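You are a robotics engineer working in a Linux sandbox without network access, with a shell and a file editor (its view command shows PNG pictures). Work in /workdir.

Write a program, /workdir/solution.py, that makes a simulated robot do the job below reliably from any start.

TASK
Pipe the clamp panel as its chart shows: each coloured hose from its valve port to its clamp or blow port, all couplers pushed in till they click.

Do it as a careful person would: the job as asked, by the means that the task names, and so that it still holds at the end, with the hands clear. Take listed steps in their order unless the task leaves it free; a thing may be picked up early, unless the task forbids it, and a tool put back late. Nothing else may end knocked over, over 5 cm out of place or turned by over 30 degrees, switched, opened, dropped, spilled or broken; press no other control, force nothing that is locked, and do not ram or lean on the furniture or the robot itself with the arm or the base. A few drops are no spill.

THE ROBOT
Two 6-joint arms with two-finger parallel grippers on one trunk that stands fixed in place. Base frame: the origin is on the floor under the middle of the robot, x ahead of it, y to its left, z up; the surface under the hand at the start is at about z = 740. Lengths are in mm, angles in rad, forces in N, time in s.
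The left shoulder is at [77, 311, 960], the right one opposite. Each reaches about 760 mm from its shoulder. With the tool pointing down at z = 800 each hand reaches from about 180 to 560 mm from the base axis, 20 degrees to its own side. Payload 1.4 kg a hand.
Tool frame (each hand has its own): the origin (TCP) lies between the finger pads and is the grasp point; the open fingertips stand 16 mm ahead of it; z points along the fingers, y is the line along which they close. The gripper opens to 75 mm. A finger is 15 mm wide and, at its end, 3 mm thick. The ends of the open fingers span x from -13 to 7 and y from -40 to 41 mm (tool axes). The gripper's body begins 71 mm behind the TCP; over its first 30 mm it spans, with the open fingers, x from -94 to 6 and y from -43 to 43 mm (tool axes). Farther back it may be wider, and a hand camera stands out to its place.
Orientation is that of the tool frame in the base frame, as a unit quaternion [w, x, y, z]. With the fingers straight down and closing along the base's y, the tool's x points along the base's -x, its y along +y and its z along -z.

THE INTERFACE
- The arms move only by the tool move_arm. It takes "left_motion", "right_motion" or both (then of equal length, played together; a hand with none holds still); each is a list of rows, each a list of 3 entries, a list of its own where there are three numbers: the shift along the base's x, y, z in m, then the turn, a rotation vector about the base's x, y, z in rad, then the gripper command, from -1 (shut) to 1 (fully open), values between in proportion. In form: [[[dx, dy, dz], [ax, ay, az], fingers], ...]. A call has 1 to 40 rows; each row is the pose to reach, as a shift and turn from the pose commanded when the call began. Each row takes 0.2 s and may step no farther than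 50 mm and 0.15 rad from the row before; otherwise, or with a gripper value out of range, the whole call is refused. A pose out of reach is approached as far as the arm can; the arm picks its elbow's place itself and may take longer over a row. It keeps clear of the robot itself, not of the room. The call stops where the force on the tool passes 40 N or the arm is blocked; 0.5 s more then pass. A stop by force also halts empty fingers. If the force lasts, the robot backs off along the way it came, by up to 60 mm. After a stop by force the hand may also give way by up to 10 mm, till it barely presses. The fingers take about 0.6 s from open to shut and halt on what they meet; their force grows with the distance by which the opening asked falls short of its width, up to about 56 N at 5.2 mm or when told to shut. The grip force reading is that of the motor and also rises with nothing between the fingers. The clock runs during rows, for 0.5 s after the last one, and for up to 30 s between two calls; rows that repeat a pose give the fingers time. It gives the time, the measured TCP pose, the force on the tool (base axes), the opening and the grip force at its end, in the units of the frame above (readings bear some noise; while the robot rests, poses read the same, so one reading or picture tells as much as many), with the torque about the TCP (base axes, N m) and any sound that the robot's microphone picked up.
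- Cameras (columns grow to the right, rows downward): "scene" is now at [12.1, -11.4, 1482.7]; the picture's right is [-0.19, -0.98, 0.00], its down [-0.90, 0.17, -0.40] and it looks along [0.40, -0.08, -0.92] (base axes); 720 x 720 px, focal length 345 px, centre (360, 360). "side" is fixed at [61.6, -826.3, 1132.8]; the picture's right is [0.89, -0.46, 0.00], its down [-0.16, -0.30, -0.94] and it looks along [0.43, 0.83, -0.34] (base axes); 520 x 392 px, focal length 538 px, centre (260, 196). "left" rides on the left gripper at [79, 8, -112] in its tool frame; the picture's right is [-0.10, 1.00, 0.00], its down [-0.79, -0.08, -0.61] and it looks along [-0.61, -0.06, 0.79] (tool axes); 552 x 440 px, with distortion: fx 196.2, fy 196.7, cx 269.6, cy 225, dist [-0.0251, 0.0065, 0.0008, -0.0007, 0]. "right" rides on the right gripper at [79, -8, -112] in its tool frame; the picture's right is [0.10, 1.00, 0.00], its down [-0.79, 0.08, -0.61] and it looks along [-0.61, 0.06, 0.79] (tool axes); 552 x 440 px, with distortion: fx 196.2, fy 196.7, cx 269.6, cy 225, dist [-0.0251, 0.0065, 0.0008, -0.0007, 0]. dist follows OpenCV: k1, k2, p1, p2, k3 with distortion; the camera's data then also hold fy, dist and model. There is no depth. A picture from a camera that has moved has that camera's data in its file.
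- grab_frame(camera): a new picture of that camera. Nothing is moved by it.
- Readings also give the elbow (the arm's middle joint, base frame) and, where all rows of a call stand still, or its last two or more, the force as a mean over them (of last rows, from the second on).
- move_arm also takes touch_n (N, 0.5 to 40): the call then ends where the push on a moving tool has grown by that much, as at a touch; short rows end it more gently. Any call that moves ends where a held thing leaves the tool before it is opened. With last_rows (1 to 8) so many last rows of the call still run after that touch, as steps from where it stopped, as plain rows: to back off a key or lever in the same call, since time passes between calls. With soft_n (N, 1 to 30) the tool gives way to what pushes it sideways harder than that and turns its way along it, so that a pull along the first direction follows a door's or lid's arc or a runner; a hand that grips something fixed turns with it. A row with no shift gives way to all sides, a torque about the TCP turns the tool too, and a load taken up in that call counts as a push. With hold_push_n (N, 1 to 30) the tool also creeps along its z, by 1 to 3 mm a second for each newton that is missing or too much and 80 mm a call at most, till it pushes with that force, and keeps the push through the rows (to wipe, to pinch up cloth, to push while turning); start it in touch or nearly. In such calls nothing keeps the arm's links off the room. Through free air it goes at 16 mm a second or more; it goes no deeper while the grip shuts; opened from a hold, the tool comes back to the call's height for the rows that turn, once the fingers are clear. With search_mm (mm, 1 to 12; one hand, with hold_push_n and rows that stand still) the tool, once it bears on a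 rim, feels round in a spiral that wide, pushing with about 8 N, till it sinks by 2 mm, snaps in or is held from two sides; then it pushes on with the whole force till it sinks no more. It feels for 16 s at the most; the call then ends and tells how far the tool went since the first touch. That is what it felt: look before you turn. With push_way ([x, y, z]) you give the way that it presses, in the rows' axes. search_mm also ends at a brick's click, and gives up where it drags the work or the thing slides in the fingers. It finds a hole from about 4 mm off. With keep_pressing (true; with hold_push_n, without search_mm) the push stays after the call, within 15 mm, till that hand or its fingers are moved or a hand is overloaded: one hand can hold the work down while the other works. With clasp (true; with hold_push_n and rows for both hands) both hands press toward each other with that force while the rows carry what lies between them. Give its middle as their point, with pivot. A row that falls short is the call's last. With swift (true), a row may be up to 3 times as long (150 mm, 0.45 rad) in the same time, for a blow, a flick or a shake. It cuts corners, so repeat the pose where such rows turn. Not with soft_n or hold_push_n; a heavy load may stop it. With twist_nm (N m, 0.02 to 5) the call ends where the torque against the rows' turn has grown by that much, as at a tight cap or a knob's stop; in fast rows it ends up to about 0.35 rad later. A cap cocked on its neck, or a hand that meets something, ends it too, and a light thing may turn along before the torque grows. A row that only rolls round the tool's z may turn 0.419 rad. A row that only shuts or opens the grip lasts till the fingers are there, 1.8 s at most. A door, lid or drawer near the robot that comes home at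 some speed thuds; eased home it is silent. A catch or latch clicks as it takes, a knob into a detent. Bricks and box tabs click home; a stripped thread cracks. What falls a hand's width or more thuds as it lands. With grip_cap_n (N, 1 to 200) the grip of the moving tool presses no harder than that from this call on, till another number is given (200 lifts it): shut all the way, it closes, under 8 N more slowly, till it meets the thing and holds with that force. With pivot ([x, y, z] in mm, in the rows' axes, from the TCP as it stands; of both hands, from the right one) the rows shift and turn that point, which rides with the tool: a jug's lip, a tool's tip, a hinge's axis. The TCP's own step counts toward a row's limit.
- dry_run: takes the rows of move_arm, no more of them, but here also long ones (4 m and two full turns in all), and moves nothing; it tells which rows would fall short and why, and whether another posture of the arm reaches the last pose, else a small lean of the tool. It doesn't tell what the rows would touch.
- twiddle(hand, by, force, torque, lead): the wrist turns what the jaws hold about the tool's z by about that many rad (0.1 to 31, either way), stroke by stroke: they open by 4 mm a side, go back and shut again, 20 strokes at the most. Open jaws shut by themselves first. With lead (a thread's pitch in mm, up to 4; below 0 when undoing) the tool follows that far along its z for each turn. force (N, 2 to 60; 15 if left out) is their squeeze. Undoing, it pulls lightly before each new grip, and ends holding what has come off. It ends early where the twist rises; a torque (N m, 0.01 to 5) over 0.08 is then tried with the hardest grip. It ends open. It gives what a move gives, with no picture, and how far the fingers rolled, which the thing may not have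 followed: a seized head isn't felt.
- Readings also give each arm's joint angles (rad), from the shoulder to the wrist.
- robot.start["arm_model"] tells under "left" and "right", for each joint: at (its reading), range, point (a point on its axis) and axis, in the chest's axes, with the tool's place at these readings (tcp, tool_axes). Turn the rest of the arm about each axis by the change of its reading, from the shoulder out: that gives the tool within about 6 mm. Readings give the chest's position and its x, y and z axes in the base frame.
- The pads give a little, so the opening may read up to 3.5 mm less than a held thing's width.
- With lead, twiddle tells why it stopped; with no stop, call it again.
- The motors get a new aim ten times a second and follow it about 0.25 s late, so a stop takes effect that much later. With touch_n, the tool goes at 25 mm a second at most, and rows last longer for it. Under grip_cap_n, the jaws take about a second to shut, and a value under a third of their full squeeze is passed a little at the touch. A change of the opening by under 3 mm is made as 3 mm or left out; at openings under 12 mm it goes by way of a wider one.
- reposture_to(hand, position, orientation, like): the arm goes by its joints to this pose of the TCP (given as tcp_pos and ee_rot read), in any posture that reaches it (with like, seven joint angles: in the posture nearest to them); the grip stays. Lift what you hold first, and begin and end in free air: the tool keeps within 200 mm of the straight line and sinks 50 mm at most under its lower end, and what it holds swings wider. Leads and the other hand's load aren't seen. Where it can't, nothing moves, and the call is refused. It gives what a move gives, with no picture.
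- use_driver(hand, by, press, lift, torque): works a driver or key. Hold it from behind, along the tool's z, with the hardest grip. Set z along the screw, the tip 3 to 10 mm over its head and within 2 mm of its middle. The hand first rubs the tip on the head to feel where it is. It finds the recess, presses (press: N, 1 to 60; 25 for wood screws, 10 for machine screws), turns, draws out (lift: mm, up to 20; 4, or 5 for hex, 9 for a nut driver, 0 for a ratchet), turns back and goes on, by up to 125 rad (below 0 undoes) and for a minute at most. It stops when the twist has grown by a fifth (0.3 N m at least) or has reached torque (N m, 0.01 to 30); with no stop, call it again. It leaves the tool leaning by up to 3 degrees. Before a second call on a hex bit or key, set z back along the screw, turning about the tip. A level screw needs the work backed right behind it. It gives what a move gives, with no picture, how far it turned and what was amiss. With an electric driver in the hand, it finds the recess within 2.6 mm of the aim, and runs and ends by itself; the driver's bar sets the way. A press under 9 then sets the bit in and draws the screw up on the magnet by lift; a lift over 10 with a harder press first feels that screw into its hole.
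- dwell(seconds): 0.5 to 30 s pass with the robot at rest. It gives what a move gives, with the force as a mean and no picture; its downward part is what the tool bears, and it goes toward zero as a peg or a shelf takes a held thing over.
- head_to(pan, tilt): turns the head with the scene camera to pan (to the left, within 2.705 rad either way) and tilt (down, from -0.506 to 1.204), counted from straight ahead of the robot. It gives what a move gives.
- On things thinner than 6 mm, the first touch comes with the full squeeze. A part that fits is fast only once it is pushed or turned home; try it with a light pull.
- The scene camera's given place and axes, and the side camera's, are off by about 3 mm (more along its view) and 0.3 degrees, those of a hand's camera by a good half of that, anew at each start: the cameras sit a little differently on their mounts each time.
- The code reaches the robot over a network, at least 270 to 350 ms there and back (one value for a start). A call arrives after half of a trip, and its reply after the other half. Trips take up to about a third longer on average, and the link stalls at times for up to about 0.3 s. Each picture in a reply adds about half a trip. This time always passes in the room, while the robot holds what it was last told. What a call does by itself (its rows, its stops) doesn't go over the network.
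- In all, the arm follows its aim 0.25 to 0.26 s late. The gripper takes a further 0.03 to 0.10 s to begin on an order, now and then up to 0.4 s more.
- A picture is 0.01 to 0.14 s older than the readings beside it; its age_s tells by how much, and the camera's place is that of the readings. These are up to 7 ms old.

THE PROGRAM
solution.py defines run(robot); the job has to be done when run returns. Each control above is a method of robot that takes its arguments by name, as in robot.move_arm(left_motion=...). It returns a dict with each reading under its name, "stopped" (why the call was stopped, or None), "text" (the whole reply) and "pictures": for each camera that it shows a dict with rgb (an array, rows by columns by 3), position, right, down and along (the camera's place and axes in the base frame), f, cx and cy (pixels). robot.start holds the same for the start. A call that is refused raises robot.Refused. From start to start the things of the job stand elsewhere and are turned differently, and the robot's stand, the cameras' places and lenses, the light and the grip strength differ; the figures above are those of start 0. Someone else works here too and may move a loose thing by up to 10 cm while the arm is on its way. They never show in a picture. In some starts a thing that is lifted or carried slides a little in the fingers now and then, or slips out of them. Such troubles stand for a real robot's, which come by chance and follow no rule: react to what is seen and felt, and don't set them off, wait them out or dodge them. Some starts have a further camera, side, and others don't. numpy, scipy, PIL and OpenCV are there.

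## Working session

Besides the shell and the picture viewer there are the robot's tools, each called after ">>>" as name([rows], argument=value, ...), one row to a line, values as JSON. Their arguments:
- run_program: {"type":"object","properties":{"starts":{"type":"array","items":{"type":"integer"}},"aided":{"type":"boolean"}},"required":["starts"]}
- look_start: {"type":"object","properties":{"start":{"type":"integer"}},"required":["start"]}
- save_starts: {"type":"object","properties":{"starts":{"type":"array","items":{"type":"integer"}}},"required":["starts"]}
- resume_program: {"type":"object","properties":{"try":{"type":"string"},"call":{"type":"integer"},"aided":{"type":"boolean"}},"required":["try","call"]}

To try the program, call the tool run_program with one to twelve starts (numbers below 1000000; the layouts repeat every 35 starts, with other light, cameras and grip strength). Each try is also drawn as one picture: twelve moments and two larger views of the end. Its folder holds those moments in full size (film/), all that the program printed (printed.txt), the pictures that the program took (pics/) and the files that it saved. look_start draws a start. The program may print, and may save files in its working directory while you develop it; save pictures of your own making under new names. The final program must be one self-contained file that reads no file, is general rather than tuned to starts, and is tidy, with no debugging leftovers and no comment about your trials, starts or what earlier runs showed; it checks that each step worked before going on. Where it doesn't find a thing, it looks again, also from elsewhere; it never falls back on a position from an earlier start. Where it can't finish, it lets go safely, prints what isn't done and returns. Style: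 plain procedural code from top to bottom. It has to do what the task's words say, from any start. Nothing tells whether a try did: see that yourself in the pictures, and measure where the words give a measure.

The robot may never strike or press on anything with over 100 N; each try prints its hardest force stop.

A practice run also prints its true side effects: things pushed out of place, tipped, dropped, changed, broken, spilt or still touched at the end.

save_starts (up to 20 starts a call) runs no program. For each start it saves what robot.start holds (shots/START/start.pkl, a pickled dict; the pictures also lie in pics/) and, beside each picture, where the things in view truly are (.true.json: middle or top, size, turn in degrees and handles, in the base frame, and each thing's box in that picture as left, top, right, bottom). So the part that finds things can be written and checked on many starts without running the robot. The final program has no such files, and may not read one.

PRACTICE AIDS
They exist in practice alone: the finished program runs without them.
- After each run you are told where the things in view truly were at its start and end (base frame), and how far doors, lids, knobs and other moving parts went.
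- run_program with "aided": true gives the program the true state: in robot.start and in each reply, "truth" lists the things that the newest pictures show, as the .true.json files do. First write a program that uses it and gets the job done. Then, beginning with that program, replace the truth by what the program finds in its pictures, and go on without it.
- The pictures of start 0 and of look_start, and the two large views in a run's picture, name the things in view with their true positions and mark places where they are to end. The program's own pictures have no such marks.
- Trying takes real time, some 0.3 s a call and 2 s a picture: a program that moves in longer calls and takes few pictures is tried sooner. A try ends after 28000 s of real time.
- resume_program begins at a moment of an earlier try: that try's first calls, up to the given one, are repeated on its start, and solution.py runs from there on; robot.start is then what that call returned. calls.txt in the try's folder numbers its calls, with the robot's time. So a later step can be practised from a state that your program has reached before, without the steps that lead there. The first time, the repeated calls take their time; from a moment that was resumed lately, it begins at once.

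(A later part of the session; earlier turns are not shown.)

```bash
cd /workdir; wc -l src/*; cat src/a_head.py src/b_arm.py
```

```text
  135 src/a_head.py
  200 src/b_arm.py
  198 src/c_cam.py
  126 src/d_move.py
  135 src/e_look.py
  334 src/f_see.py
  427 src/g_job.py
  131 src/z_dev.py
 1686 total
"""Pipe the clamp panel: five hoses, each from its valve port to its clamp or blow port.

The hoses are fitted from the middle outward, so that every port can be reached from its free side.
The panel's lettering and ports serve as landmarks by which the arms and cameras are calibrated.
Lengths are in mm. A pose is a pair (position, rotation matrix) in the base frame. A coupler's pose
has its origin at the tip of the nipple and its z toward the hose.
"""
from contextlib import suppress

import cv2
import numpy as np
from scipy.optimize import least_squares, linear_sum_assignment
from scipy.spatial.distance import cdist
from scipy.spatial.transform import Rotation

HANDS = ("left", "right")
SIDE = {"left": 1.0, "right": -1.0}
OTHER = {"left": "right", "right": "left"}
AHEAD, LEFT, UP = np.eye(3)
DEGREE = np.pi / 180
TABLE_Z = 740.0
RANDOM = np.random.default_rng(0)

# The panel in its own frame: origin on the table under its middle, x to the valve block, y to the left.
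PLATE_Z = 8.0
VALVE_PORTS = np.array([(70.0, y, 48.0) for y in (90, 45, 0, -45, -90)])
CLAMP_PORTS = np.array([(-70.0, y, 48.0) for y in (112, 58, 0, -58, -112)])
LAMPS = np.array([(103.4, y, 37.6) for y in VALVE_PORTS[:, 1]])
PLATE = ((-125, -150, 0), (125, 150, PLATE_Z))
BLOW_BLOCK = ((-83, -12, 8), (-57, 12, 40))
BLOCKS = ([((53, -115, 8), (87, 115, 40))]
          + [((87, y - 12, 8), (112, y + 12, 37)) for y in VALVE_PORTS[:, 1]]
          + [((-85, y - 10, 8), (-55, y + 10, 40)) for y in (112, 58, -58, -112)]
          + [((-82, y - 17, 8), (-58, y + 17, 36)) for y in (85, -85)]
          + [((-81, y - 4, 12), (-59, y + 4, 35)) for y in (145, -145)])
# White lettering on the plate: text, left and right y, top and bottom x, stroke width.
LETTERING = [("1", 96.7, 83.3, 39.8, 20.0, 3.8), ("2", 52.3, 38.6, 39.9, 20.1, 3.6),
             ("3", 7.2, -6.6, 39.2, 19.4, 3.6), ("4", -37.6, -52.9, 39.3, 19.5, 3.6),
             ("5", -82.6, -96.5, 39.7, 19.9, 3.6),
             ("A", 120.1, 104.4, -27.1, -44.1, 3.3), ("B", 65.6, 50.7, -27.2, -44.2, 3.3),
             ("A", -49.9, -65.5, -27.0, -44.0, 3.3), ("B", -104.3, -119.2, -27.2, -44.2, 3.3),
             ("LEFT", 131.1, 97.5, -102.4, -112.0, 2.0), ("CLAMP", 92.8, 44.6, -102.4, -112.0, 2.0),
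             ("BLOW", 21.3, -21.0, -106.0, -115.9, 2.0),
             ("RIGHT", -44.7, -83.1, -102.6, -111.7, 2.0), ("CLAMP", -87.4, -131.6, -102.6, -111.7, 2.0)]
# The chart leans back behind the panel; its own y runs to the left and its z up the sheet.
CHART = (np.array([226.0, 0.0, 12.0]), Rotation.from_euler("y", 30, degrees=True).as_matrix())
# Where its lines leave the five valve ports, and where they arrive at the five clamp and blow ports.
CHART_LINE_ENDS = np.array([[(0, y, 198) for y in (116, 58, 0, -58, -116)], [(0, y, 98) for y in (161, 83, 0, -83, -161)]])


# ---------------------------------------------------------------- geometry

def unit(v):
    v = np.asarray(v, float)
    return v / np.maximum(np.linalg.norm(v, axis=-1, keepdims=True), 1e-9)


def length(v):
    return np.linalg.norm(v, axis=-1)


def dot(a, b):
    return (a * b).sum(-1)


def times(amounts, vector):
    return np.asarray(amounts, float)[..., None] * vector


def bearing(v):
    return np.arctan2(v[..., 1], v[..., 0])


def level(angle):
    """The level unit vector with this bearing."""
    return times(np.cos(angle), AHEAD) + times(np.sin(angle), LEFT)


def turn(vector):
    return Rotation.from_rotvec(vector).as_matrix()


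def turn_between(start, end):
    return Rotation.from_matrix(end @ start.swapaxes(-1, -2)).as_rotvec()


def to_base(pose, points):
    return np.einsum("...ij,...j->...i", pose[1], np.asarray(points, float)) + pose[0]


def to_local(pose, points):
    return (np.asarray(points, float) - pose[0]) @ pose[1]


def compose(a, b):
    return to_base(a, b[0]), a[1] @ b[1]


def inverse(pose):
    back = pose[1].swapaxes(-1, -2)
    return to_base((0.0, back), -pose[0]), back


def shifted(pose, shift):
    return pose[0] + shift, pose[1]


def nudged(pose, step):
    """The pose shifted by step[:3] and turned about its own origin by step[3:]."""
    return pose[0] + step[..., :3], turn(step[..., 3:]) @ pose[1]


def step_between(start, end):
    return np.concatenate([end[0] - start[0], turn_between(start[1], end[1])], -1)


def coupler_pose(tip, axis):
    """The pose of a coupler with this tip and this direction toward its hose."""
    axis = unit(axis)
    across = unit(np.cross(UP + 1e-3 * AHEAD, axis))
    return np.asarray(tip, float), np.stack([np.cross(across, axis), across, axis], -1)


def combinations(*ranges):
    return [column.ravel() for column in np.meshgrid(*ranges, indexing="ij")]


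def box_corners(box):
    return np.stack(combinations(*np.array(box, float).T), -1)


def ring(centre, radius, corners):
    return centre + radius * level(np.arange(corners) * 2 * np.pi / corners)


# ---------------------------------------------------------------- the arms and their calibration

UPPER_ARM, FOREARM, ELBOW_CRANK, WRIST_LINK = 264.0, 252.3, 0.240, 73.9
WRIST_IN_TOOL = np.array([-44.0, 0.0, -166.5])
WEIGHT_IN_TOOL = np.array([-35.0, 0.0, -115.0])
JOINT_RANGE = np.array([(-2.0, -1.536, 0.0, -1.536, -1.536, -2.059), (2.0, 2.059, 3.054, 1.536, 1.536, 2.059)])
JOINT_STIFFNESS = np.array([240.0, 220.0, 240.0, 10.5, 10.5, 10.5])
# The trim says how the true robot differs from its readings. It holds the shift and turn of the base,
# then five rows of six for each arm: joint offsets, sag per mm of lever, backlash under the hand's
# weight, play left by the last long move, and the shift and turn of the camera on its mount.
OFFSET, SAG, BACKLASH, PLAY, MOUNT = range(5)
ARM_TRIM = np.array([[0.0, -0.018, 0.012, 0.0, 0.0, 0.0],
                     [0.0, 4.5e-5, 1e-5, 4e-5, 4e-5, 4e-5],
                     [0.0, 0.0, 0.0, 0.002, 0.004, 0.003],
                     [0.0] * 6,
                     [0.0] * 6])
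ARM_DOUBT = np.array([[0.02, 0.02, 0.02, 0.04, 0.03, 0.05],
                      [1e-7, 2e-5, 2e-5, 6e-5, 6e-5, 6e-5],
                      [1e-5, 1e-5, 1e-5, 0.002, 0.002, 0.002],
                      [0.0015, 0.0005, 0.0005, 0.002, 0.002, 0.002],
                      [1.5, 1.5, 2.0, 0.003, 0.003, 0.003]])
FIRST_TRIM = np.r_[np.zeros(4), ARM_TRIM.ravel(), ARM_TRIM.ravel()]
FIRST_DOUBT = np.r_[5.0, 5.0, 1.5, 0.006, ARM_DOUBT.ravel(), ARM_DOUBT.ravel()]
TRIM_ROWS = {hand: 4 + 30 * k + np.arange(30).reshape(5, 6) for k, hand in enumerate(HANDS)}


def shoulder(hand):
    return np.array([60.0, 300.0 * SIDE[hand], 960.0])


def tool_axes(heading, lean):
    """The tool's axes with the fingers leaning out from straight down toward a heading."""
    return turn(times(heading, UP)) @ turn(times(np.pi - lean, LEFT))


def linkage(hand, joints):
    """The tool's pose, a point on each joint's axis, and those axes."""
    swing, lift, elbow, pitch, yaw, roll = np.moveaxis(joints, -1, 0)
    out, across = level(swing), level(swing + np.pi / 2)
    slope = lift + elbow + pitch
    upper, lower, link, hinge = (times(np.sin(angle), out) + times(np.cos(angle), UP)
                                 for angle in (lift, lift + elbow - ELBOW_CRANK, slope, slope - np.pi / 2))
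    z = times(np.cos(yaw), link) + times(np.sin(yaw), across)
    x = -times(np.cos(roll), hinge) - times(np.sin(roll), np.cross(z, hinge))
    axes = np.stack([x, np.cross(z, x), z], -1)
    spans = [0 * out, 20 * out, UPPER_ARM * upper, FOREARM * lower, WRIST_LINK * link, 0 * out]
    points = shoulder(hand) + np.cumsum(np.stack(spans, -2), -2)
    return (points[..., 5, :] - axes @ WRIST_IN_TOOL, axes), points, np.stack([0 * out + UP, across, across, across, hinge, z], -2)


def solve_joints(hand, pose):
    """The joint angles for a pose of the tool; beyond reach the elbow is straight."""
    wrist = to_base(pose, WRIST_IN_TOOL) - shoulder(hand)
    x, z = pose[1][..., 0], pose[1][..., 2]
    swing = bearing(wrist)
    out = level(swing)
    slope = np.arctan2(dot(z, out), z[..., 2]) % (2 * np.pi)
    far, high = dot(wrist, out) - 20 - WRIST_LINK * np.sin(slope), wrist[..., 2] - WRIST_LINK * np.cos(slope)
    bend = np.arccos(np.clip((far ** 2 + high ** 2 - UPPER_ARM ** 2 - FOREARM ** 2) / (2 * UPPER_ARM * FOREARM), -1, 1))
    lift = np.arctan2(far, high) - np.arctan2(FOREARM * np.sin(bend), UPPER_ARM + FOREARM * np.cos(bend))
    unrolled = times(np.cos(slope), out) - times(np.sin(slope), UP)
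    return np.stack([swing, lift, bend + ELBOW_CRANK, slope - lift - bend - ELBOW_CRANK,
                     np.arcsin(np.clip(dot(z, level(swing + np.pi / 2)), -1, 1)),
                     np.arctan2(dot(np.cross(unrolled, x), z), dot(unrolled, x))], -1)


def leeway(joints):
    """How far the joints are from their stops and from awkward postures, in rad."""
    stops = np.minimum(joints - JOINT_RANGE[0], JOINT_RANGE[1] - joints).min(-1)
    return np.minimum.reduce([stops, joints[..., 2] - 0.55, 2.8 - joints[..., 2], 1.35 - abs(joints[..., 4])])


def levers(hand, joints, point):
    """The lever about each joint of a downward force at a point of the tool."""
    pose, points, axes = linkage(hand, joints)
    return -np.cross(axes, to_base(pose, point)[..., None, :] - points)[..., 2]


def joint_errors(trim, hand, joints):
    rows, lever = trim[TRIM_ROWS[hand]], levers(hand, joints, WEIGHT_IN_TOOL)
    return rows[OFFSET] + rows[PLAY] + rows[SAG] * lever + rows[BACKLASH] * np.tanh(lever / 10)


def true_base(trim):
    return trim[:3], turn(trim[3] * UP)


def tool_at(trim, hand, joints):
    """Where the tool truly is when the joints read these angles."""
    return compose(true_base(trim), linkage(hand, joints + joint_errors(trim, hand, joints))[0])


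def joints_to(job, hand, pose):
    """What the joints have to read for the tool to be truly at this pose."""
    true = solve_joints(hand, compose(inverse(true_base(job["trim"])), pose))
    return true - joint_errors(job["trim"], hand, true - joint_errors(job["trim"], hand, true))


def read_pose(reply, hand):
    return np.array(reply[hand + "_tcp_pos"], float), Rotation.from_quat(np.roll(reply[hand + "_ee_rot"], -1)).as_matrix()


def joints_now(job, hand):
    return solve_joints(hand, read_pose(job["reply"], hand))


def tool_now(job, hand):
    return tool_at(job["trim"], hand, joints_now(job, hand))


# ---------------------------------------------------------------- keeping clear of things

ROBOT_BOXES = [((-90, -450, 798), (167, 450, 857)), ((-70, -50, 850), (40, 50, 1600))]
PANEL_BOXES = ([((-2000, -2000, -500), (2000, 2000, 0)), PLATE, BLOW_BLOCK] + BLOCKS
               + [(port - (10, 10, 9), port + (10, 10, 0)) for port in np.r_[VALVE_PORTS, CLAMP_PORTS]])
# The chart's foot, and the neighbouring work with its own chart.
BENCH_BOXES = [((218, -205, 0), (400, 205, 14)), ((-90, -470, 0), (50, -425, 22)),
               ((-200, -900, 0), (200, -490, 130)), ((200, -900, 0), (500, -500, 330))]
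CHART_BOXES = [((-2, -218, 0), (15, 218, 313))]
# A finger's outline as x, z and thickness in the tool's frame.
FINGER = np.array([(7, 16, 3), (-10, 16, 3), (7, 0, 5.5), (-22, 0, 5.5), (7, -20, 10), (-40, -20, 10),
                   (7, -42, 18), (-57, -42, 18), (7, -70, 26), (-94, -62, 26)], float)


def gripper_balls(hand, gap):
    """Balls (x, y, z, radius) that fill the gripper, in the tool's frame."""
    balls = []
    for z in (14.5, 8, 0, -9, -19, -31, -45, -60):
        radius = np.interp(-z, -FINGER[::2, 1], FINGER[::2, 2]) / 2
        back = np.interp(-z, -FINGER[1::2, 1], FINGER[1::2, 0])
        balls += [(x, side * (gap / 2 + radius), z, radius)
                  for side in (-1, 1) for x in np.linspace(7 - radius, back + 1.3 * radius, 3)]
    balls += [(-89, side * (gap / 2 + 8), -65, 5) for side in (-1, 1)]
    balls += [(x, y, -80, 11) for x in (-85, -58, -30, -3) for y in (-34, 0, 34)]
    balls += [(-82, 0, -105, 18)] + [(-44, 0, z, 31) for z in (-110, -140, -170, -195)]
    balls += [(x, 0, -127, 8) for x in (5, 25, 45, 65)] + [(92, 9 * SIDE[hand], -124, 19)]
    return np.array(balls, float)


def arm_balls(job, hand, joints, gap):
    """Centres and radii of balls that fill an arm, for a list of postures."""
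    base = true_base(job["trim"])
    pose, points, axes = linkage(hand, joints + joint_errors(job["trim"], hand, joints))
    balls = gripper_balls(hand, gap)
    limbs = [(points[:, 4] + reach * axes[:, 4], 33) for reach in (35, 68)]
    limbs += [(points[:, 3] + reach * axes[:, 3], 36) for reach in (-15, 15)] + [(points[:, 3] + 45 * axes[:, 4], 30)]
    limbs += [(points[:, k] + part * (points[:, k + 1] - points[:, k]), 45) for k in (1, 2) for part in (0, 0.2, 0.4, 0.6, 0.8)]
    centres = np.concatenate([balls[:, :3] @ pose[1].swapaxes(1, 2) + pose[0][:, None], np.stack([c for c, _ in limbs], 1)], 1)
    return centres @ base[1].T + base[0], np.r_[balls[:, 3], [radius for _, radius in limbs]]


def box_distance(points, boxes):
    """Distance of points from the nearest box, below zero inside one."""
    coordinates = np.ascontiguousarray(np.moveaxis(points, -1, 0), np.float32)
    nearest = np.full(points.shape[:-1], np.inf, np.float32)
    for low, high in np.array(boxes, np.float32):
        beyond = [np.maximum(a - c, c - b) for a, b, c in zip(low, high, coordinates)]
        outside = np.sqrt(sum(np.maximum(b, 0) ** 2 for b in beyond))
        nearest = np.minimum(nearest, outside + np.minimum(np.maximum.reduce(beyond), 0))
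    return nearest


def bench_distance(job, points):
    local = to_local(job["panel"], points)
    return np.minimum(box_distance(local, PANEL_BOXES + BENCH_BOXES), box_distance(to_local(CHART, local), CHART_BOXES))


def hose_line(first, second):
    """Points along a hose that bends freely between two couplers."""
    ends = [to_base(end, 44 * UP) for end in (first, second)]
    t = np.linspace(0, 1, 24)[:, None]
    lines = [(1 - t) ** 2 * (1 + 2 * t) * ends[0] + t ** 2 * (3 - 2 * t) * ends[1]
             + pull * t * (1 - t) * ((1 - t) * first[1][:, 2] + t * second[1][:, 2]) for pull in range(150, 600, 10)]
    return min(lines, key=lambda line: abs(length(np.diff(line, axis=0)).sum() - 232))


def hose_balls(job, spared=None):
    """Balls along the couplers that are known to be somewhere, and along the hoses that stand up."""
    balls = [np.zeros((1, 4))]
    for colour, ends in job["ends"].items():
        if colour != spared:
            balls += [np.c_[to_base(end, times((8, 21, 34), UP)), (5, 8, 9)] for end in ends]
            if len(ends) == 2 and ends[0][1][2, 2] > 0.9:
                balls.append(np.c_[hose_line(*ends), np.full(24, 3.0)])
    return np.concatenate(balls)


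def clearance(job, hand, joints, gap, spared=None, other_arm=True):
    """The least distance from anything for each of a list of postures; one hose may be left out."""
    centres, radii = arm_balls(job, hand, np.atleast_2d(joints), gap)
    things = hose_balls(job, spared)
    if other_arm:
        other = OTHER[hand]
        places, sizes = arm_balls(job, other, joints_now(job, other)[None], job["reply"][other + "_finger_gap"])
        things = np.r_[things, np.c_[places[0], sizes + 8]]
    room = np.minimum(bench_distance(job, centres), box_distance(to_local(true_base(job["trim"]), centres), ROBOT_BOXES))
    room = np.minimum(room, [(cdist(posture, things[:, :3]) - things[:, 3]).min(1) for posture in centres])
    return (room - radii).min(1)
```

```bash
cd /workdir; cat src/g_job.py
```

```text
# ---------------------------------------------------------------- handling the hoses

SEATED_DEPTH = 13.7
OPEN_GAP, WIDE_GAP = 30.0, 65.0
MOST_MISHAPS = 6
# For each valve port from the left: the hand that plugs it, and the bearing at which the hose's other end waits.
FIRST_ENDS = [("left", 100), ("right", 80), ("right", 118), ("right", -100), ("right", -100)]
# The order of work, as valve port and ends to have plugged; it leaves every port free on the side that its hand comes from.
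ORDER = [(1, 1), (2, 2), (1, 2), (3, 2), (4, 2), (0, 2)]


def hold_for(slant, wrap, free):
    """A coupler's pose in the tool's frame.

    It slants against the tool's x; the fingertips wrap so far past its axis and leave so much of its tip free.
    """
    axes = turn(times(-np.pi / 2 - slant, LEFT))
    sin, cos = np.sin(slant), np.cos(slant)
    return times(10 * sin + 16 * cos - wrap, axes[..., 0]) - times(free + 16 * sin + 7 * cos, axes[..., 2]), axes


def holding(job, hand, coupler):
    """The tool's pose that puts the held coupler at this pose."""
    return compose(coupler, inverse(job["hold"][hand]))


def held_now(job, hand):
    return compose(tool_now(job, hand), job["hold"][hand])


def upright(place, heading, tilt=0.0):
    """A coupler's pose with its nipple down, for a hand with this heading; it may tilt away from the hand."""
    return np.asarray(place, float), turn(times(heading, UP)) @ turn(tilt * LEFT)


def grips(job, hand, least=12.0):
    return least < job["reply"][hand + "_finger_gap"] < 16.5


def check_grip(job, hand):
    if not grips(job, hand):
        raise RuntimeError(f"the {hand} hand has lost its coupler")


def stand_off(grasp, hold, distance):
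    return shifted(grasp, distance * (grasp[1] @ hold[1]) @ (-1, 0, 0.25))


def plan_grasp(job, hand, colour, end, slant, way, like=None):
    """The best grasp of a coupler from about this way, as its cost, the tool's pose and the hold."""
    rolls, slants, wraps, frees = combinations(np.arange(-180, 180, 7.5) * DEGREE, np.arange(10, 61, 5) * DEGREE,
                                               (7.3, 9.3, 11.8), (17.0, 22.0, 27.0))
    holds = hold_for(slants, wraps, frees)
    rolled = coupler_pose(end[0], end[1][:, 2])[1] @ turn(times(rolls, UP))
    grasps = compose((end[0], rolled), inverse(holds))
    stages = np.stack([joints_to(job, hand, stand_off(grasps, holds, distance)) for distance in (4, 20, 55)], 1)
    ease = leeway(stages).min(1)
    costs = (abs(slants - slant) / 0.12 - 2 * rolled[:, :, 0] @ way - wraps / 12 + frees / 2 - 8 * np.minimum(ease, 0.25)
             + 0.4 * (stages[:, 0, 4:] ** 2).sum(1))
    if like is not None:
        costs += 4 * length(turn_between(like[1], grasps[1]))
    fingertips = np.stack([to_base(grasps, (x, side * (job["gap"][hand] / 2 + 2), 16)) for x in (7, -10) for side in (-1, 1)])
    costs[(ease < 0.04) | (bench_distance(job, fingertips).min(0) < -1.0)] = np.inf
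    best = np.argsort(costs)
    best = np.r_[best[:60], best[60:300:4], best[300:1500:20]]
    room = clearance(job, hand, stages[best].reshape(-1, 6), job["gap"][hand], colour).reshape(-1, 3).min(1)
    costs = np.where(room > 1.0, costs[best] - 0.6 * np.minimum(room, 7.0), np.inf)
    k = best[costs.argmin()]
    return costs.min(), (grasps[0][k], grasps[1][k]), (holds[0][k], holds[1][k])


def take(job, hand, colour, end, slant, way=-UP):
    """Look at a coupler from two sides and grip it by its sleeve."""
    def planned(coupler, like=None):
        cost, *plan = plan_grasp(job, hand, colour, coupler, slant, way, like)
        if cost == np.inf:
            raise RuntimeError(f"the {hand} hand can't get at the {colour} coupler")
        return plan

    travel(job, hand, viewpoint(job, hand, end, compose(*planned(end))[1][:, 0], -0.9, job["tried"]))
    for _ in range(3):
        views = [look(job, hand)]
        job["tried"].append(views[0]["pose"][0])
        before, end = end, measure_coupler(job, colour, views, end)
        if length(end[0] - before[0]) < 7:
            break
        job["reply"] = job["robot"].dwell(seconds=1.0)
    grasp, hold = planned(end)
    travel(job, hand, stand_off(grasp, hold, 55))
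    end = measure_coupler(job, colour, views + [look(job, hand)], end)
    grasp, hold = planned(end, grasp)
    glide(job, hand, stand_off(grasp, hold, 40))
    glide(job, hand, stand_off(grasp, hold, 18))
    job["hold"][hand] = hold
    glide(job, hand, grasp, 0.2)
    set_gap(job, hand, 0.0)
    log("   grip", job["reply"][hand + "_finger_gap"], job["reply"][hand + "_gripper_force"], to_local(held_now(job, hand), to_base(end, 32 * UP)), hold[0], held_now(job, hand)[1][:, 0])  # DEV
    if not grips(job, hand, 13.3):
        let_go(job, hand)
        raise RuntimeError(f"the {hand} hand has missed the {colour} coupler")
    job["tried"].clear()


def pick_up(job, colour):
    """Take a loose hose by one coupler and lift it till it hangs free. Returns the hand that has it."""
    plans = [(plan_grasp(job, hand, colour, end, 35 * DEGREE, -UP)[0], hand, k)
             for hand in HANDS for k, end in enumerate(job["ends"][colour])]
    _, hand, k = min(plans)
    take(job, hand, colour, job["ends"][colour][k], 35 * DEGREE)
    job["ends"][colour] = []
    start = held_now(job, hand)
    along = start[1][:, 2]
    middle = np.clip(to_local(job["panel"], start[0] + 110 * along), (-10, -260, 340), (60, 260, 340))
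    lifted = holding(job, hand, shifted(start, 70 * UP + 20 * AHEAD))
    high = holding(job, hand, upright(to_base(job["panel"], middle), np.clip(bearing(along), -0.3, 0.3) - 0.2))
    drive(job, {hand: [*straight(job, hand, tool_now(job, hand), lifted), joints_to(job, hand, high)]}, 0.6)
    loosen(job, hand)
    check_grip(job, hand)
    return hand


def hold_up(job, hand, colour):
    """Hold a hose up between the arms and find its free end. Returns where that hangs in the held coupler's frame."""
    job["ends"][colour] = []
    travel(job, hand, holding(job, hand, upright((350, 30 * SIDE[hand], 1080), -30 * DEGREE * SIDE[hand])), 0.6)
    check_grip(job, hand)
    job["ends"][colour] = [held_now(job, hand), find_hanging(job, colour, hand)]
    return to_local(held_now(job, hand), job["ends"][colour][1][0])


def hand_over(job, giver, colour, bend):
    """The other hand takes the hanging coupler, the hands change heights, and the first lets go.

    A hose keeps the way it was first bent, so it is led off at this angle to the taker's heading.
    """
    taker, side, end = OTHER[giver], SIDE[giver], job["ends"][colour][1]
    job["gap"][taker] = WIDE_GAP
    first = bearing(end[0] - held_now(job, giver)[0]) * side / DEGREE + 140 - 0.56 * bend
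    take(job, taker, colour, end, 30 * DEGREE, 20 * level(first * side * DEGREE))
    job["ends"][colour] = []
    place = np.array([450, -20 * side, 0])
    for part, height, span, other_height, tilt in [(0, 970, 135, 1070, 0), (0.7, 985, 160, 1025, 10), (1, 1005, 195, 990, 30),
                                                   (1, 1020, 220, 975, 40), (1, 1030, 135, 945, 0)]:
        poses = {taker: upright(place + height * UP, (first + part * (125 - bend - first)) * DEGREE * side),
                 giver: upright(place + span * level(125 * DEGREE * side) + other_height * UP, -55 * DEGREE * side, tilt * DEGREE)}
        drive(job, {hand: straight(job, hand, tool_now(job, hand), holding(job, hand, pose)) for hand, pose in poses.items()}, 0.5)
    loosen(job, taker)
    check_grip(job, taker)
    let_go(job, giver)
    return taker


def let_go(job, hand):
    """Open the fingers and draw them back off the coupler."""
    back = -held_now(job, hand)[1][:, 0]
    job["hold"][hand] = None
    set_gap(job, hand, OPEN_GAP)
    start = tool_now(job, hand)
    clear = shifted(start, 28 * back + 6 * UP)
    drive(job, {hand: [*straight(job, hand, start, clear), *straight(job, hand, clear, shifted(clear, 15 * back + 50 * UP))]}, 0.35)


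def push_lead(hand, joints, tip, force):
    """How far the joints' aims have to lead for a point of the tool to press straight down with this force."""
    return force * levers(hand, joints, tip) / 1000 / JOINT_STIFFNESS


def headings_at(job, hand, colour, port):
    """The headings from which the held coupler might be plugged into a port, and what each costs."""
    headings = np.arange(-130, 131, 4) * DEGREE
    stages = np.stack([joints_to(job, hand, holding(job, hand, upright(port + height * UP - back * level(headings), headings)))
                       for height, back in ((-SEATED_DEPTH, 0), (-7, 28), (20, 36), (15, 0), (60, 0))], 1)
    room = clearance(job, hand, stages[:, 1:].reshape(-1, 6), OPEN_GAP, colour, other_arm=False).reshape(-1, 4).min(1)
    pushing = stages[:, 0] + push_lead(hand, stages[:, 0], job["hold"][hand][0], 28.0)
    centres, radii = arm_balls(job, hand, pushing, OPEN_GAP)
    ease = np.minimum(leeway(stages).min(1), leeway(pushing) + 0.1)
    costs = (np.interp(room, (-10, 2, 8), (40, 3, 0)) + np.interp(ease, (-0.2, 0.05, 0.25), (60, 2, 0))
             + np.interp((box_distance(centres, ROBOT_BOXES) - radii).min(1), (-30, 5), (8, 0)))
    return headings, costs


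def bring_first_end(job, hand, colour, port, hang, direction):
    """Set a hose's hanging end down beside the ports, and carry the held one to just above its port."""
    park(job, OTHER[hand])
    job["ends"][colour] = []
    headings, costs = headings_at(job, hand, colour, port)
    outs, things = level(headings + bearing(hang)), hose_balls(job)
    landings = (port + (length(hang[:2]) + 65) * outs) * (1, 1, 0) + (TABLE_Z + 35) * UP
    costs += 6 * length(outs @ job["panel"][1] - level(direction))
    costs += np.interp(cdist(landings, things[:, :3]).min(1), (20, 55), (3, 0)) + np.interp(bench_distance(job, landings), (0, 25), (4, 0))
    heading, out, landing = (choices[costs.argmin()] for choices in (headings, outs, landings))
    touch = max(TABLE_Z - hang[2] - port[2], 30)
    plans = []
    for lag in (0.0, 0.1, 0.2, 0.3, 0.4):
        poses = [holding(job, hand, upright(port + reach * out + height * UP, heading * (1 - part * lag)))
                 for reach, height, part in ((40, touch + 135, 1), (40, touch, 0.5), (0, 22, 0), (0, 12, 0))]
        route = np.concatenate([straight(job, hand, a, b) for a, b in zip(poses[:1] + poses, poses)])
        plans.append((min(leeway(route).min() / 0.06, clearance(job, hand, route, 15).min() / 15, 1.0), poses[0], route))
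    _, top, route = max(plans, key=lambda plan: plan[0])
    log("first", np.degrees([heading, bearing(out)]), costs.min(), np.array([p[0] for p in plans]))  # DEV
    travel(job, hand, top, 0.6)
    job["reply"] = job["robot"].dwell(seconds=1.0)
    peek(job)  # DEV
    drive(job, {hand: route}, 0.4)
    loosen(job, hand)
    job["ends"][colour] = [upright(landing - 30 * UP, 0.0)]
    return heading


def swing_out(job, hand, colour, direction):
    """Take a hose that is plugged at one end lightly by its arch, and set the other end down at this bearing."""
    plugged, free = job["ends"][colour]
    crest = hose_line(plugged, free)[13]
    start = bearing((plugged[0] - free[0]) @ job["panel"][1])
    end = bearing(-level(direction))
    radius = max(length((crest - plugged[0])[:2]), 60)

    def pose(part, rise, lean):
        heading = start + part * (end - start) + bearing(job["panel"][1][:, 0])
        return np.r_[plugged[0][:2], crest[2] + rise] - (radius + 15 * part) * level(heading), tool_axes(heading, lean)

    job["gap"][hand] = 50.0
    travel(job, hand, pose(0, 70, 0))
    glide(job, hand, pose(0, -6, 0))
    set_gap(job, hand, 4.5)
    log("   grip hose", job["reply"][hand + "_finger_gap"], job["reply"][hand + "_gripper_force"], crest)  # DEV
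    peek(job)  # DEV
    drive(job, {hand: [joints_to(job, hand, pose(*station)) for station in
                       [(0, 30, -0.3), (0.5, 30, -0.3), (1, 30, -0.3), (1, -20, -0.1)]]}, 0.3)
    peek(job)  # DEV
    set_gap(job, hand, OPEN_GAP)
    glide(job, hand, pose(1, 70, 0))
    job["ends"][colour][1] = upright(np.r_[plugged[0][:2], TABLE_Z] + 170 * job["panel"][1] @ level(direction), 0.0)
    park(job, hand)


def bring_second_end(job, hand, colour, port):
    """Lift the held end of a plugged hose over the panel's blocks and carry it to just above a port."""
    headings, costs = headings_at(job, hand, colour, port)
    heading = headings[(costs + 2 * abs(headings + 85 * DEGREE * SIDE[hand])).argmin()]
    log("second", np.degrees(heading), costs[headings == heading])  # DEV
    del job["ends"][colour][1:]
    glide(job, hand, shifted(tool_now(job, hand), max(port[2] + 25 - held_now(job, hand)[0][2], 20) * UP))
    drive(job, {hand: [joints_to(job, hand, holding(job, hand, upright(port + 35 * UP, heading)))]}, 0.4)
    loosen(job, hand)
    glide(job, hand, holding(job, hand, upright(port + 12 * UP, heading)))
    return heading


def push_home(job, hand, port, heading):
    """Lower the held coupler into a port and press, step by step, till it clicks. Returns whether it did."""
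    lead = solve_joints(hand, job["aim"][hand]) - joints_now(job, hand)
    clicked = False
    for depth, force in ((3, 1), (7, 8), (10, 14), (12, 18), (13, 22), (13, 26), (13, 30)):
        joints = joints_to(job, hand, holding(job, hand, upright(port - depth * UP, heading)))
        drive(job, {hand: [joints + lead + push_lead(hand, joints, job["hold"][hand][0], force)]}, 0.25)
        reached = port[2] - held_now(job, hand)[0][2] - 0.3 * force
        clicked = "snap" in str(job["reply"].get("heard"))
        note_push(job, hand, port, force, reached)  # DEV
        if clicked or (force > 5 and reached < 2.0):
            break
    tip = np.r_[port[:2], port[2] - (SEATED_DEPTH if clicked else reached)]
    drive(job, {hand: [joints_to(job, hand, holding(job, hand, upright(tip, heading)))]}, 0.5)
    return clicked


def plug(job, hand, colour, port, heading):
    """With the other hand watching, line the held coupler up over a port, push it in and let go."""
    watcher, eyes = OTHER[hand], []
    hovering = upright(port + 5 * UP, heading)
    job["ends"][colour].insert(job["plugged"][colour], hovering)

    def measured():
        check_grip(job, hand)
        views = [look(job, hand), look(job, watcher)]
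        eyes.append(views[1]["pose"][0])
        coupler, told = measure_held(job, colour, views, held_now(job, hand), port)
        case(job, "held", colour, views, held_now(job, hand), hand, coupler, job["scores"], told)  # DEV
        job["hold"][hand] = compose(inverse(tool_now(job, hand)), coupler)
        return coupler[0], all(told)

    for attempt, beyond in enumerate((0, 0, 0, 2.5, -2.5, 0)):
        travel(job, watcher, viewpoint(job, watcher, hovering, level(heading), 0.8, eyes))
        if not measured()[1] and attempt < 2:
            continue
        aim = port + beyond * level(heading)
        for height in (7, 5, 5):
            settle(job, hand, holding(job, hand, upright(aim + height * UP, heading)), 0.8)
            if length((measured()[0] - aim)[:2]) < 1.5:
                break
        settle(job, hand, holding(job, hand, upright(aim + 4 * UP, heading)), 0.8)
        if not push_home(job, hand, aim, heading):
            glide(job, hand, holding(job, hand, upright(aim + 12 * UP, heading)))
            stays_in = measured()[0][2] < port[2] - SEATED_DEPTH + 2
            if not stays_in:
                continue
        job["ends"][colour][job["plugged"][colour]] = upright(port - SEATED_DEPTH * UP, heading)
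        job["plugged"][colour] += 1
        set_gap(job, hand, 22.0)
        park(job, watcher)
        let_go(job, hand)
        return park(job, hand)
    raise RuntimeError(f"the {colour} coupler doesn't click in")


def lay_down(job, hand, colour, direction):
    """Set the held coupler on the table beside the panel and let go; a plugged hose's end goes to this bearing."""
    del job["ends"][colour][job["plugged"][colour]:]
    if job["plugged"][colour]:
        place = to_local(job["panel"], job["ends"][colour][0][0]) * (1, 1, 0) + 185 * level(direction)
        place[1] = SIDE[hand] * max(abs(place[1]), 175)
        poses = [upright(to_base(job["panel"], place + height * UP), -85 * DEGREE * SIDE[hand]) for height in (80, 4)]
        glide(job, hand, shifted(tool_now(job, hand), (poses[0][0][2] - held_now(job, hand)[0][2]) * UP))
        drive(job, {hand: [joints_to(job, hand, holding(job, hand, poses[0]))]}, 0.4)
    else:
        places = to_base(job["panel"], times(np.arange(200, 310, 10) * SIDE[hand], LEFT))
        place = places[cdist(places[:, 1:], hose_balls(job)[:, 1:3]).min(1).argmax()]
        poses = [upright(place + shift, 0.0, tilt) for shift, tilt in (((70, 0, 260), 0), ((70, 0, 90), 0), ((-30, 0, 6), 0.9))]
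        travel(job, hand, holding(job, hand, poses[0]), 0.6)
    for pose in poses[1:]:
        glide(job, hand, holding(job, hand, pose))
    let_go(job, hand)


def ports_of(job, colour):
    valve_colours, clamp_colours = job["chart"]
    return to_base(job["panel"], [VALVE_PORTS[valve_colours.index(colour)], CLAMP_PORTS[clamp_colours.index(colour)]])


def pipe_hose(job, colour, plugger, direction):
    """Do the next step for one hose: its first end into the valve port, or its second into the clamp port."""
    port = ports_of(job, colour)[job["plugged"][colour]]
    inward = direction * SIDE[plugger] > 0
    hand = next((hand for hand in HANDS if job["hold"][hand] is not None), None)
    if hand is None:
        survey(job, colour)
    if job["plugged"][colour] == 0:
        hand = hand or pick_up(job, colour)
        hang = hold_up(job, hand, colour)
        for count in range(3):
            if hand == plugger and (count > 0 or inward == (bearing(hang) * SIDE[hand] < -70 * DEGREE)):
                break
            hand = hand_over(job, hand, colour, 120 if inward and hand != plugger else 25)
            hang = hold_up(job, hand, colour)
        heading = bring_first_end(job, hand, colour, port, hang, direction * DEGREE)
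    else:
        if hand is None:
            plugged, end = job["ends"][colour]
            hand = "left" if direction > 0 else "right"
            if length(level(bearing(end[0] - plugged[0])) @ job["panel"][1] - level(direction * DEGREE)) > 0.5:
                return swing_out(job, hand, colour, direction * DEGREE)
            take(job, hand, colour, end, 45 * DEGREE, 2 * level(bearing(plugged[0] - end[0])) - SIDE[hand] * LEFT - 2 * UP)
        heading = bring_second_end(job, hand, colour, port)
    plug(job, hand, colour, port, heading)


def new_job(robot):
    """All that the program knows while it works."""
    start = robot.start
    return {"robot": robot, "reply": start, "trim": FIRST_TRIM.copy(), "doubt": np.diag(FIRST_DOUBT ** 2),
            "aim": {hand: read_pose(start, hand) for hand in HANDS}, "gap": dict.fromkeys(HANDS, OPEN_GAP),
            "mount": {hand: compose(inverse(read_pose(start, hand)), make_view(start["pictures"][hand])["pose"]) for hand in HANDS},
            "hold": dict.fromkeys(HANDS), "ends": {colour: [] for colour in COLOURS}, "plugged": dict.fromkeys(COLOURS, 0),
            "tried": []}


def get_ready(job):
    """Clear the view, find the panel, read its chart and calibrate both arms."""
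    drive(job, {hand: [solve_joints(hand, parked(hand))] for hand in HANDS})
    for pan, tilt in ((0.0, 1.15), (0.4, 1.0), (-0.4, 1.0), (0.0, 0.8)):
        job["reply"] = job["robot"].head_to(pan=pan, tilt=tilt)
        view = look(job, "scene")
        job["panel"] = find_panel(view)
        job["chart"] = job["panel"] and read_chart(job, view)
        if job["chart"]:
            break
    else:
        raise RuntimeError("the panel and its chart aren't in sight")
    register(view, job["panel"], np.diag([3.0, 3.0, 5.0, 0.005, 0.005, 0.005]) ** 2)
    job["head"] = view["pose"]
    for hand in HANDS:
        calibrate(job, hand)


def recover(job, colour, direction, afresh):
    """After a mishap, free and park the hands; one may keep its coupler, unless the hose is to be taken afresh."""
    for hand in HANDS:
        if job["hold"][hand] is not None and not grips(job, hand):
            let_go(job, hand)
    holders = sorted((hand for hand in HANDS if job["hold"][hand] is not None), key=lambda hand: -held_now(job, hand)[0][2])
    for hand in holders[1:]:
        let_go(job, hand)
    for hand in sorted(HANDS, key=lambda hand: job["hold"][hand] is not None):
        if afresh and job["hold"][hand] is not None:
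            lay_down(job, hand, colour, direction * DEGREE)
        if job["hold"][hand] is None:
            park(job, hand)
            job["gap"][hand] = OPEN_GAP


def work_on(job, number, wanted):
    """Plug so many ends of the hose for one valve port, with further tries after mishaps."""
    colour, (plugger, direction) = job["chart"][0][number], FIRST_ENDS[number]
    mishaps = while_holding = 0
    while job["plugged"][colour] < wanted and mishaps < MOST_MISHAPS:
        try:
            pipe_hose(job, colour, plugger, direction)
        except (RuntimeError, job["robot"].Refused) as mishap:
            log("TROUBLE", mishap)  # DEV
            peek(job)  # DEV
            print(f"{colour} hose: {mishap}")
            mishaps += 1
            while_holding = while_holding + 1 if any(grips(job, hand) for hand in HANDS) else 0
            for _ in range(3):
                with suppress(RuntimeError, job["robot"].Refused):
                    recover(job, colour, direction, while_holding > 1 or "click" in str(mishap) or mishaps == MOST_MISHAPS)
                    break


def run(robot):
    job = new_job(robot)
    get_ready(job)
    for number, wanted in ORDER:
        work_on(job, number, wanted)
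        if job["plugged"][job["chart"][0][number]] < wanted: break  # DEV
```

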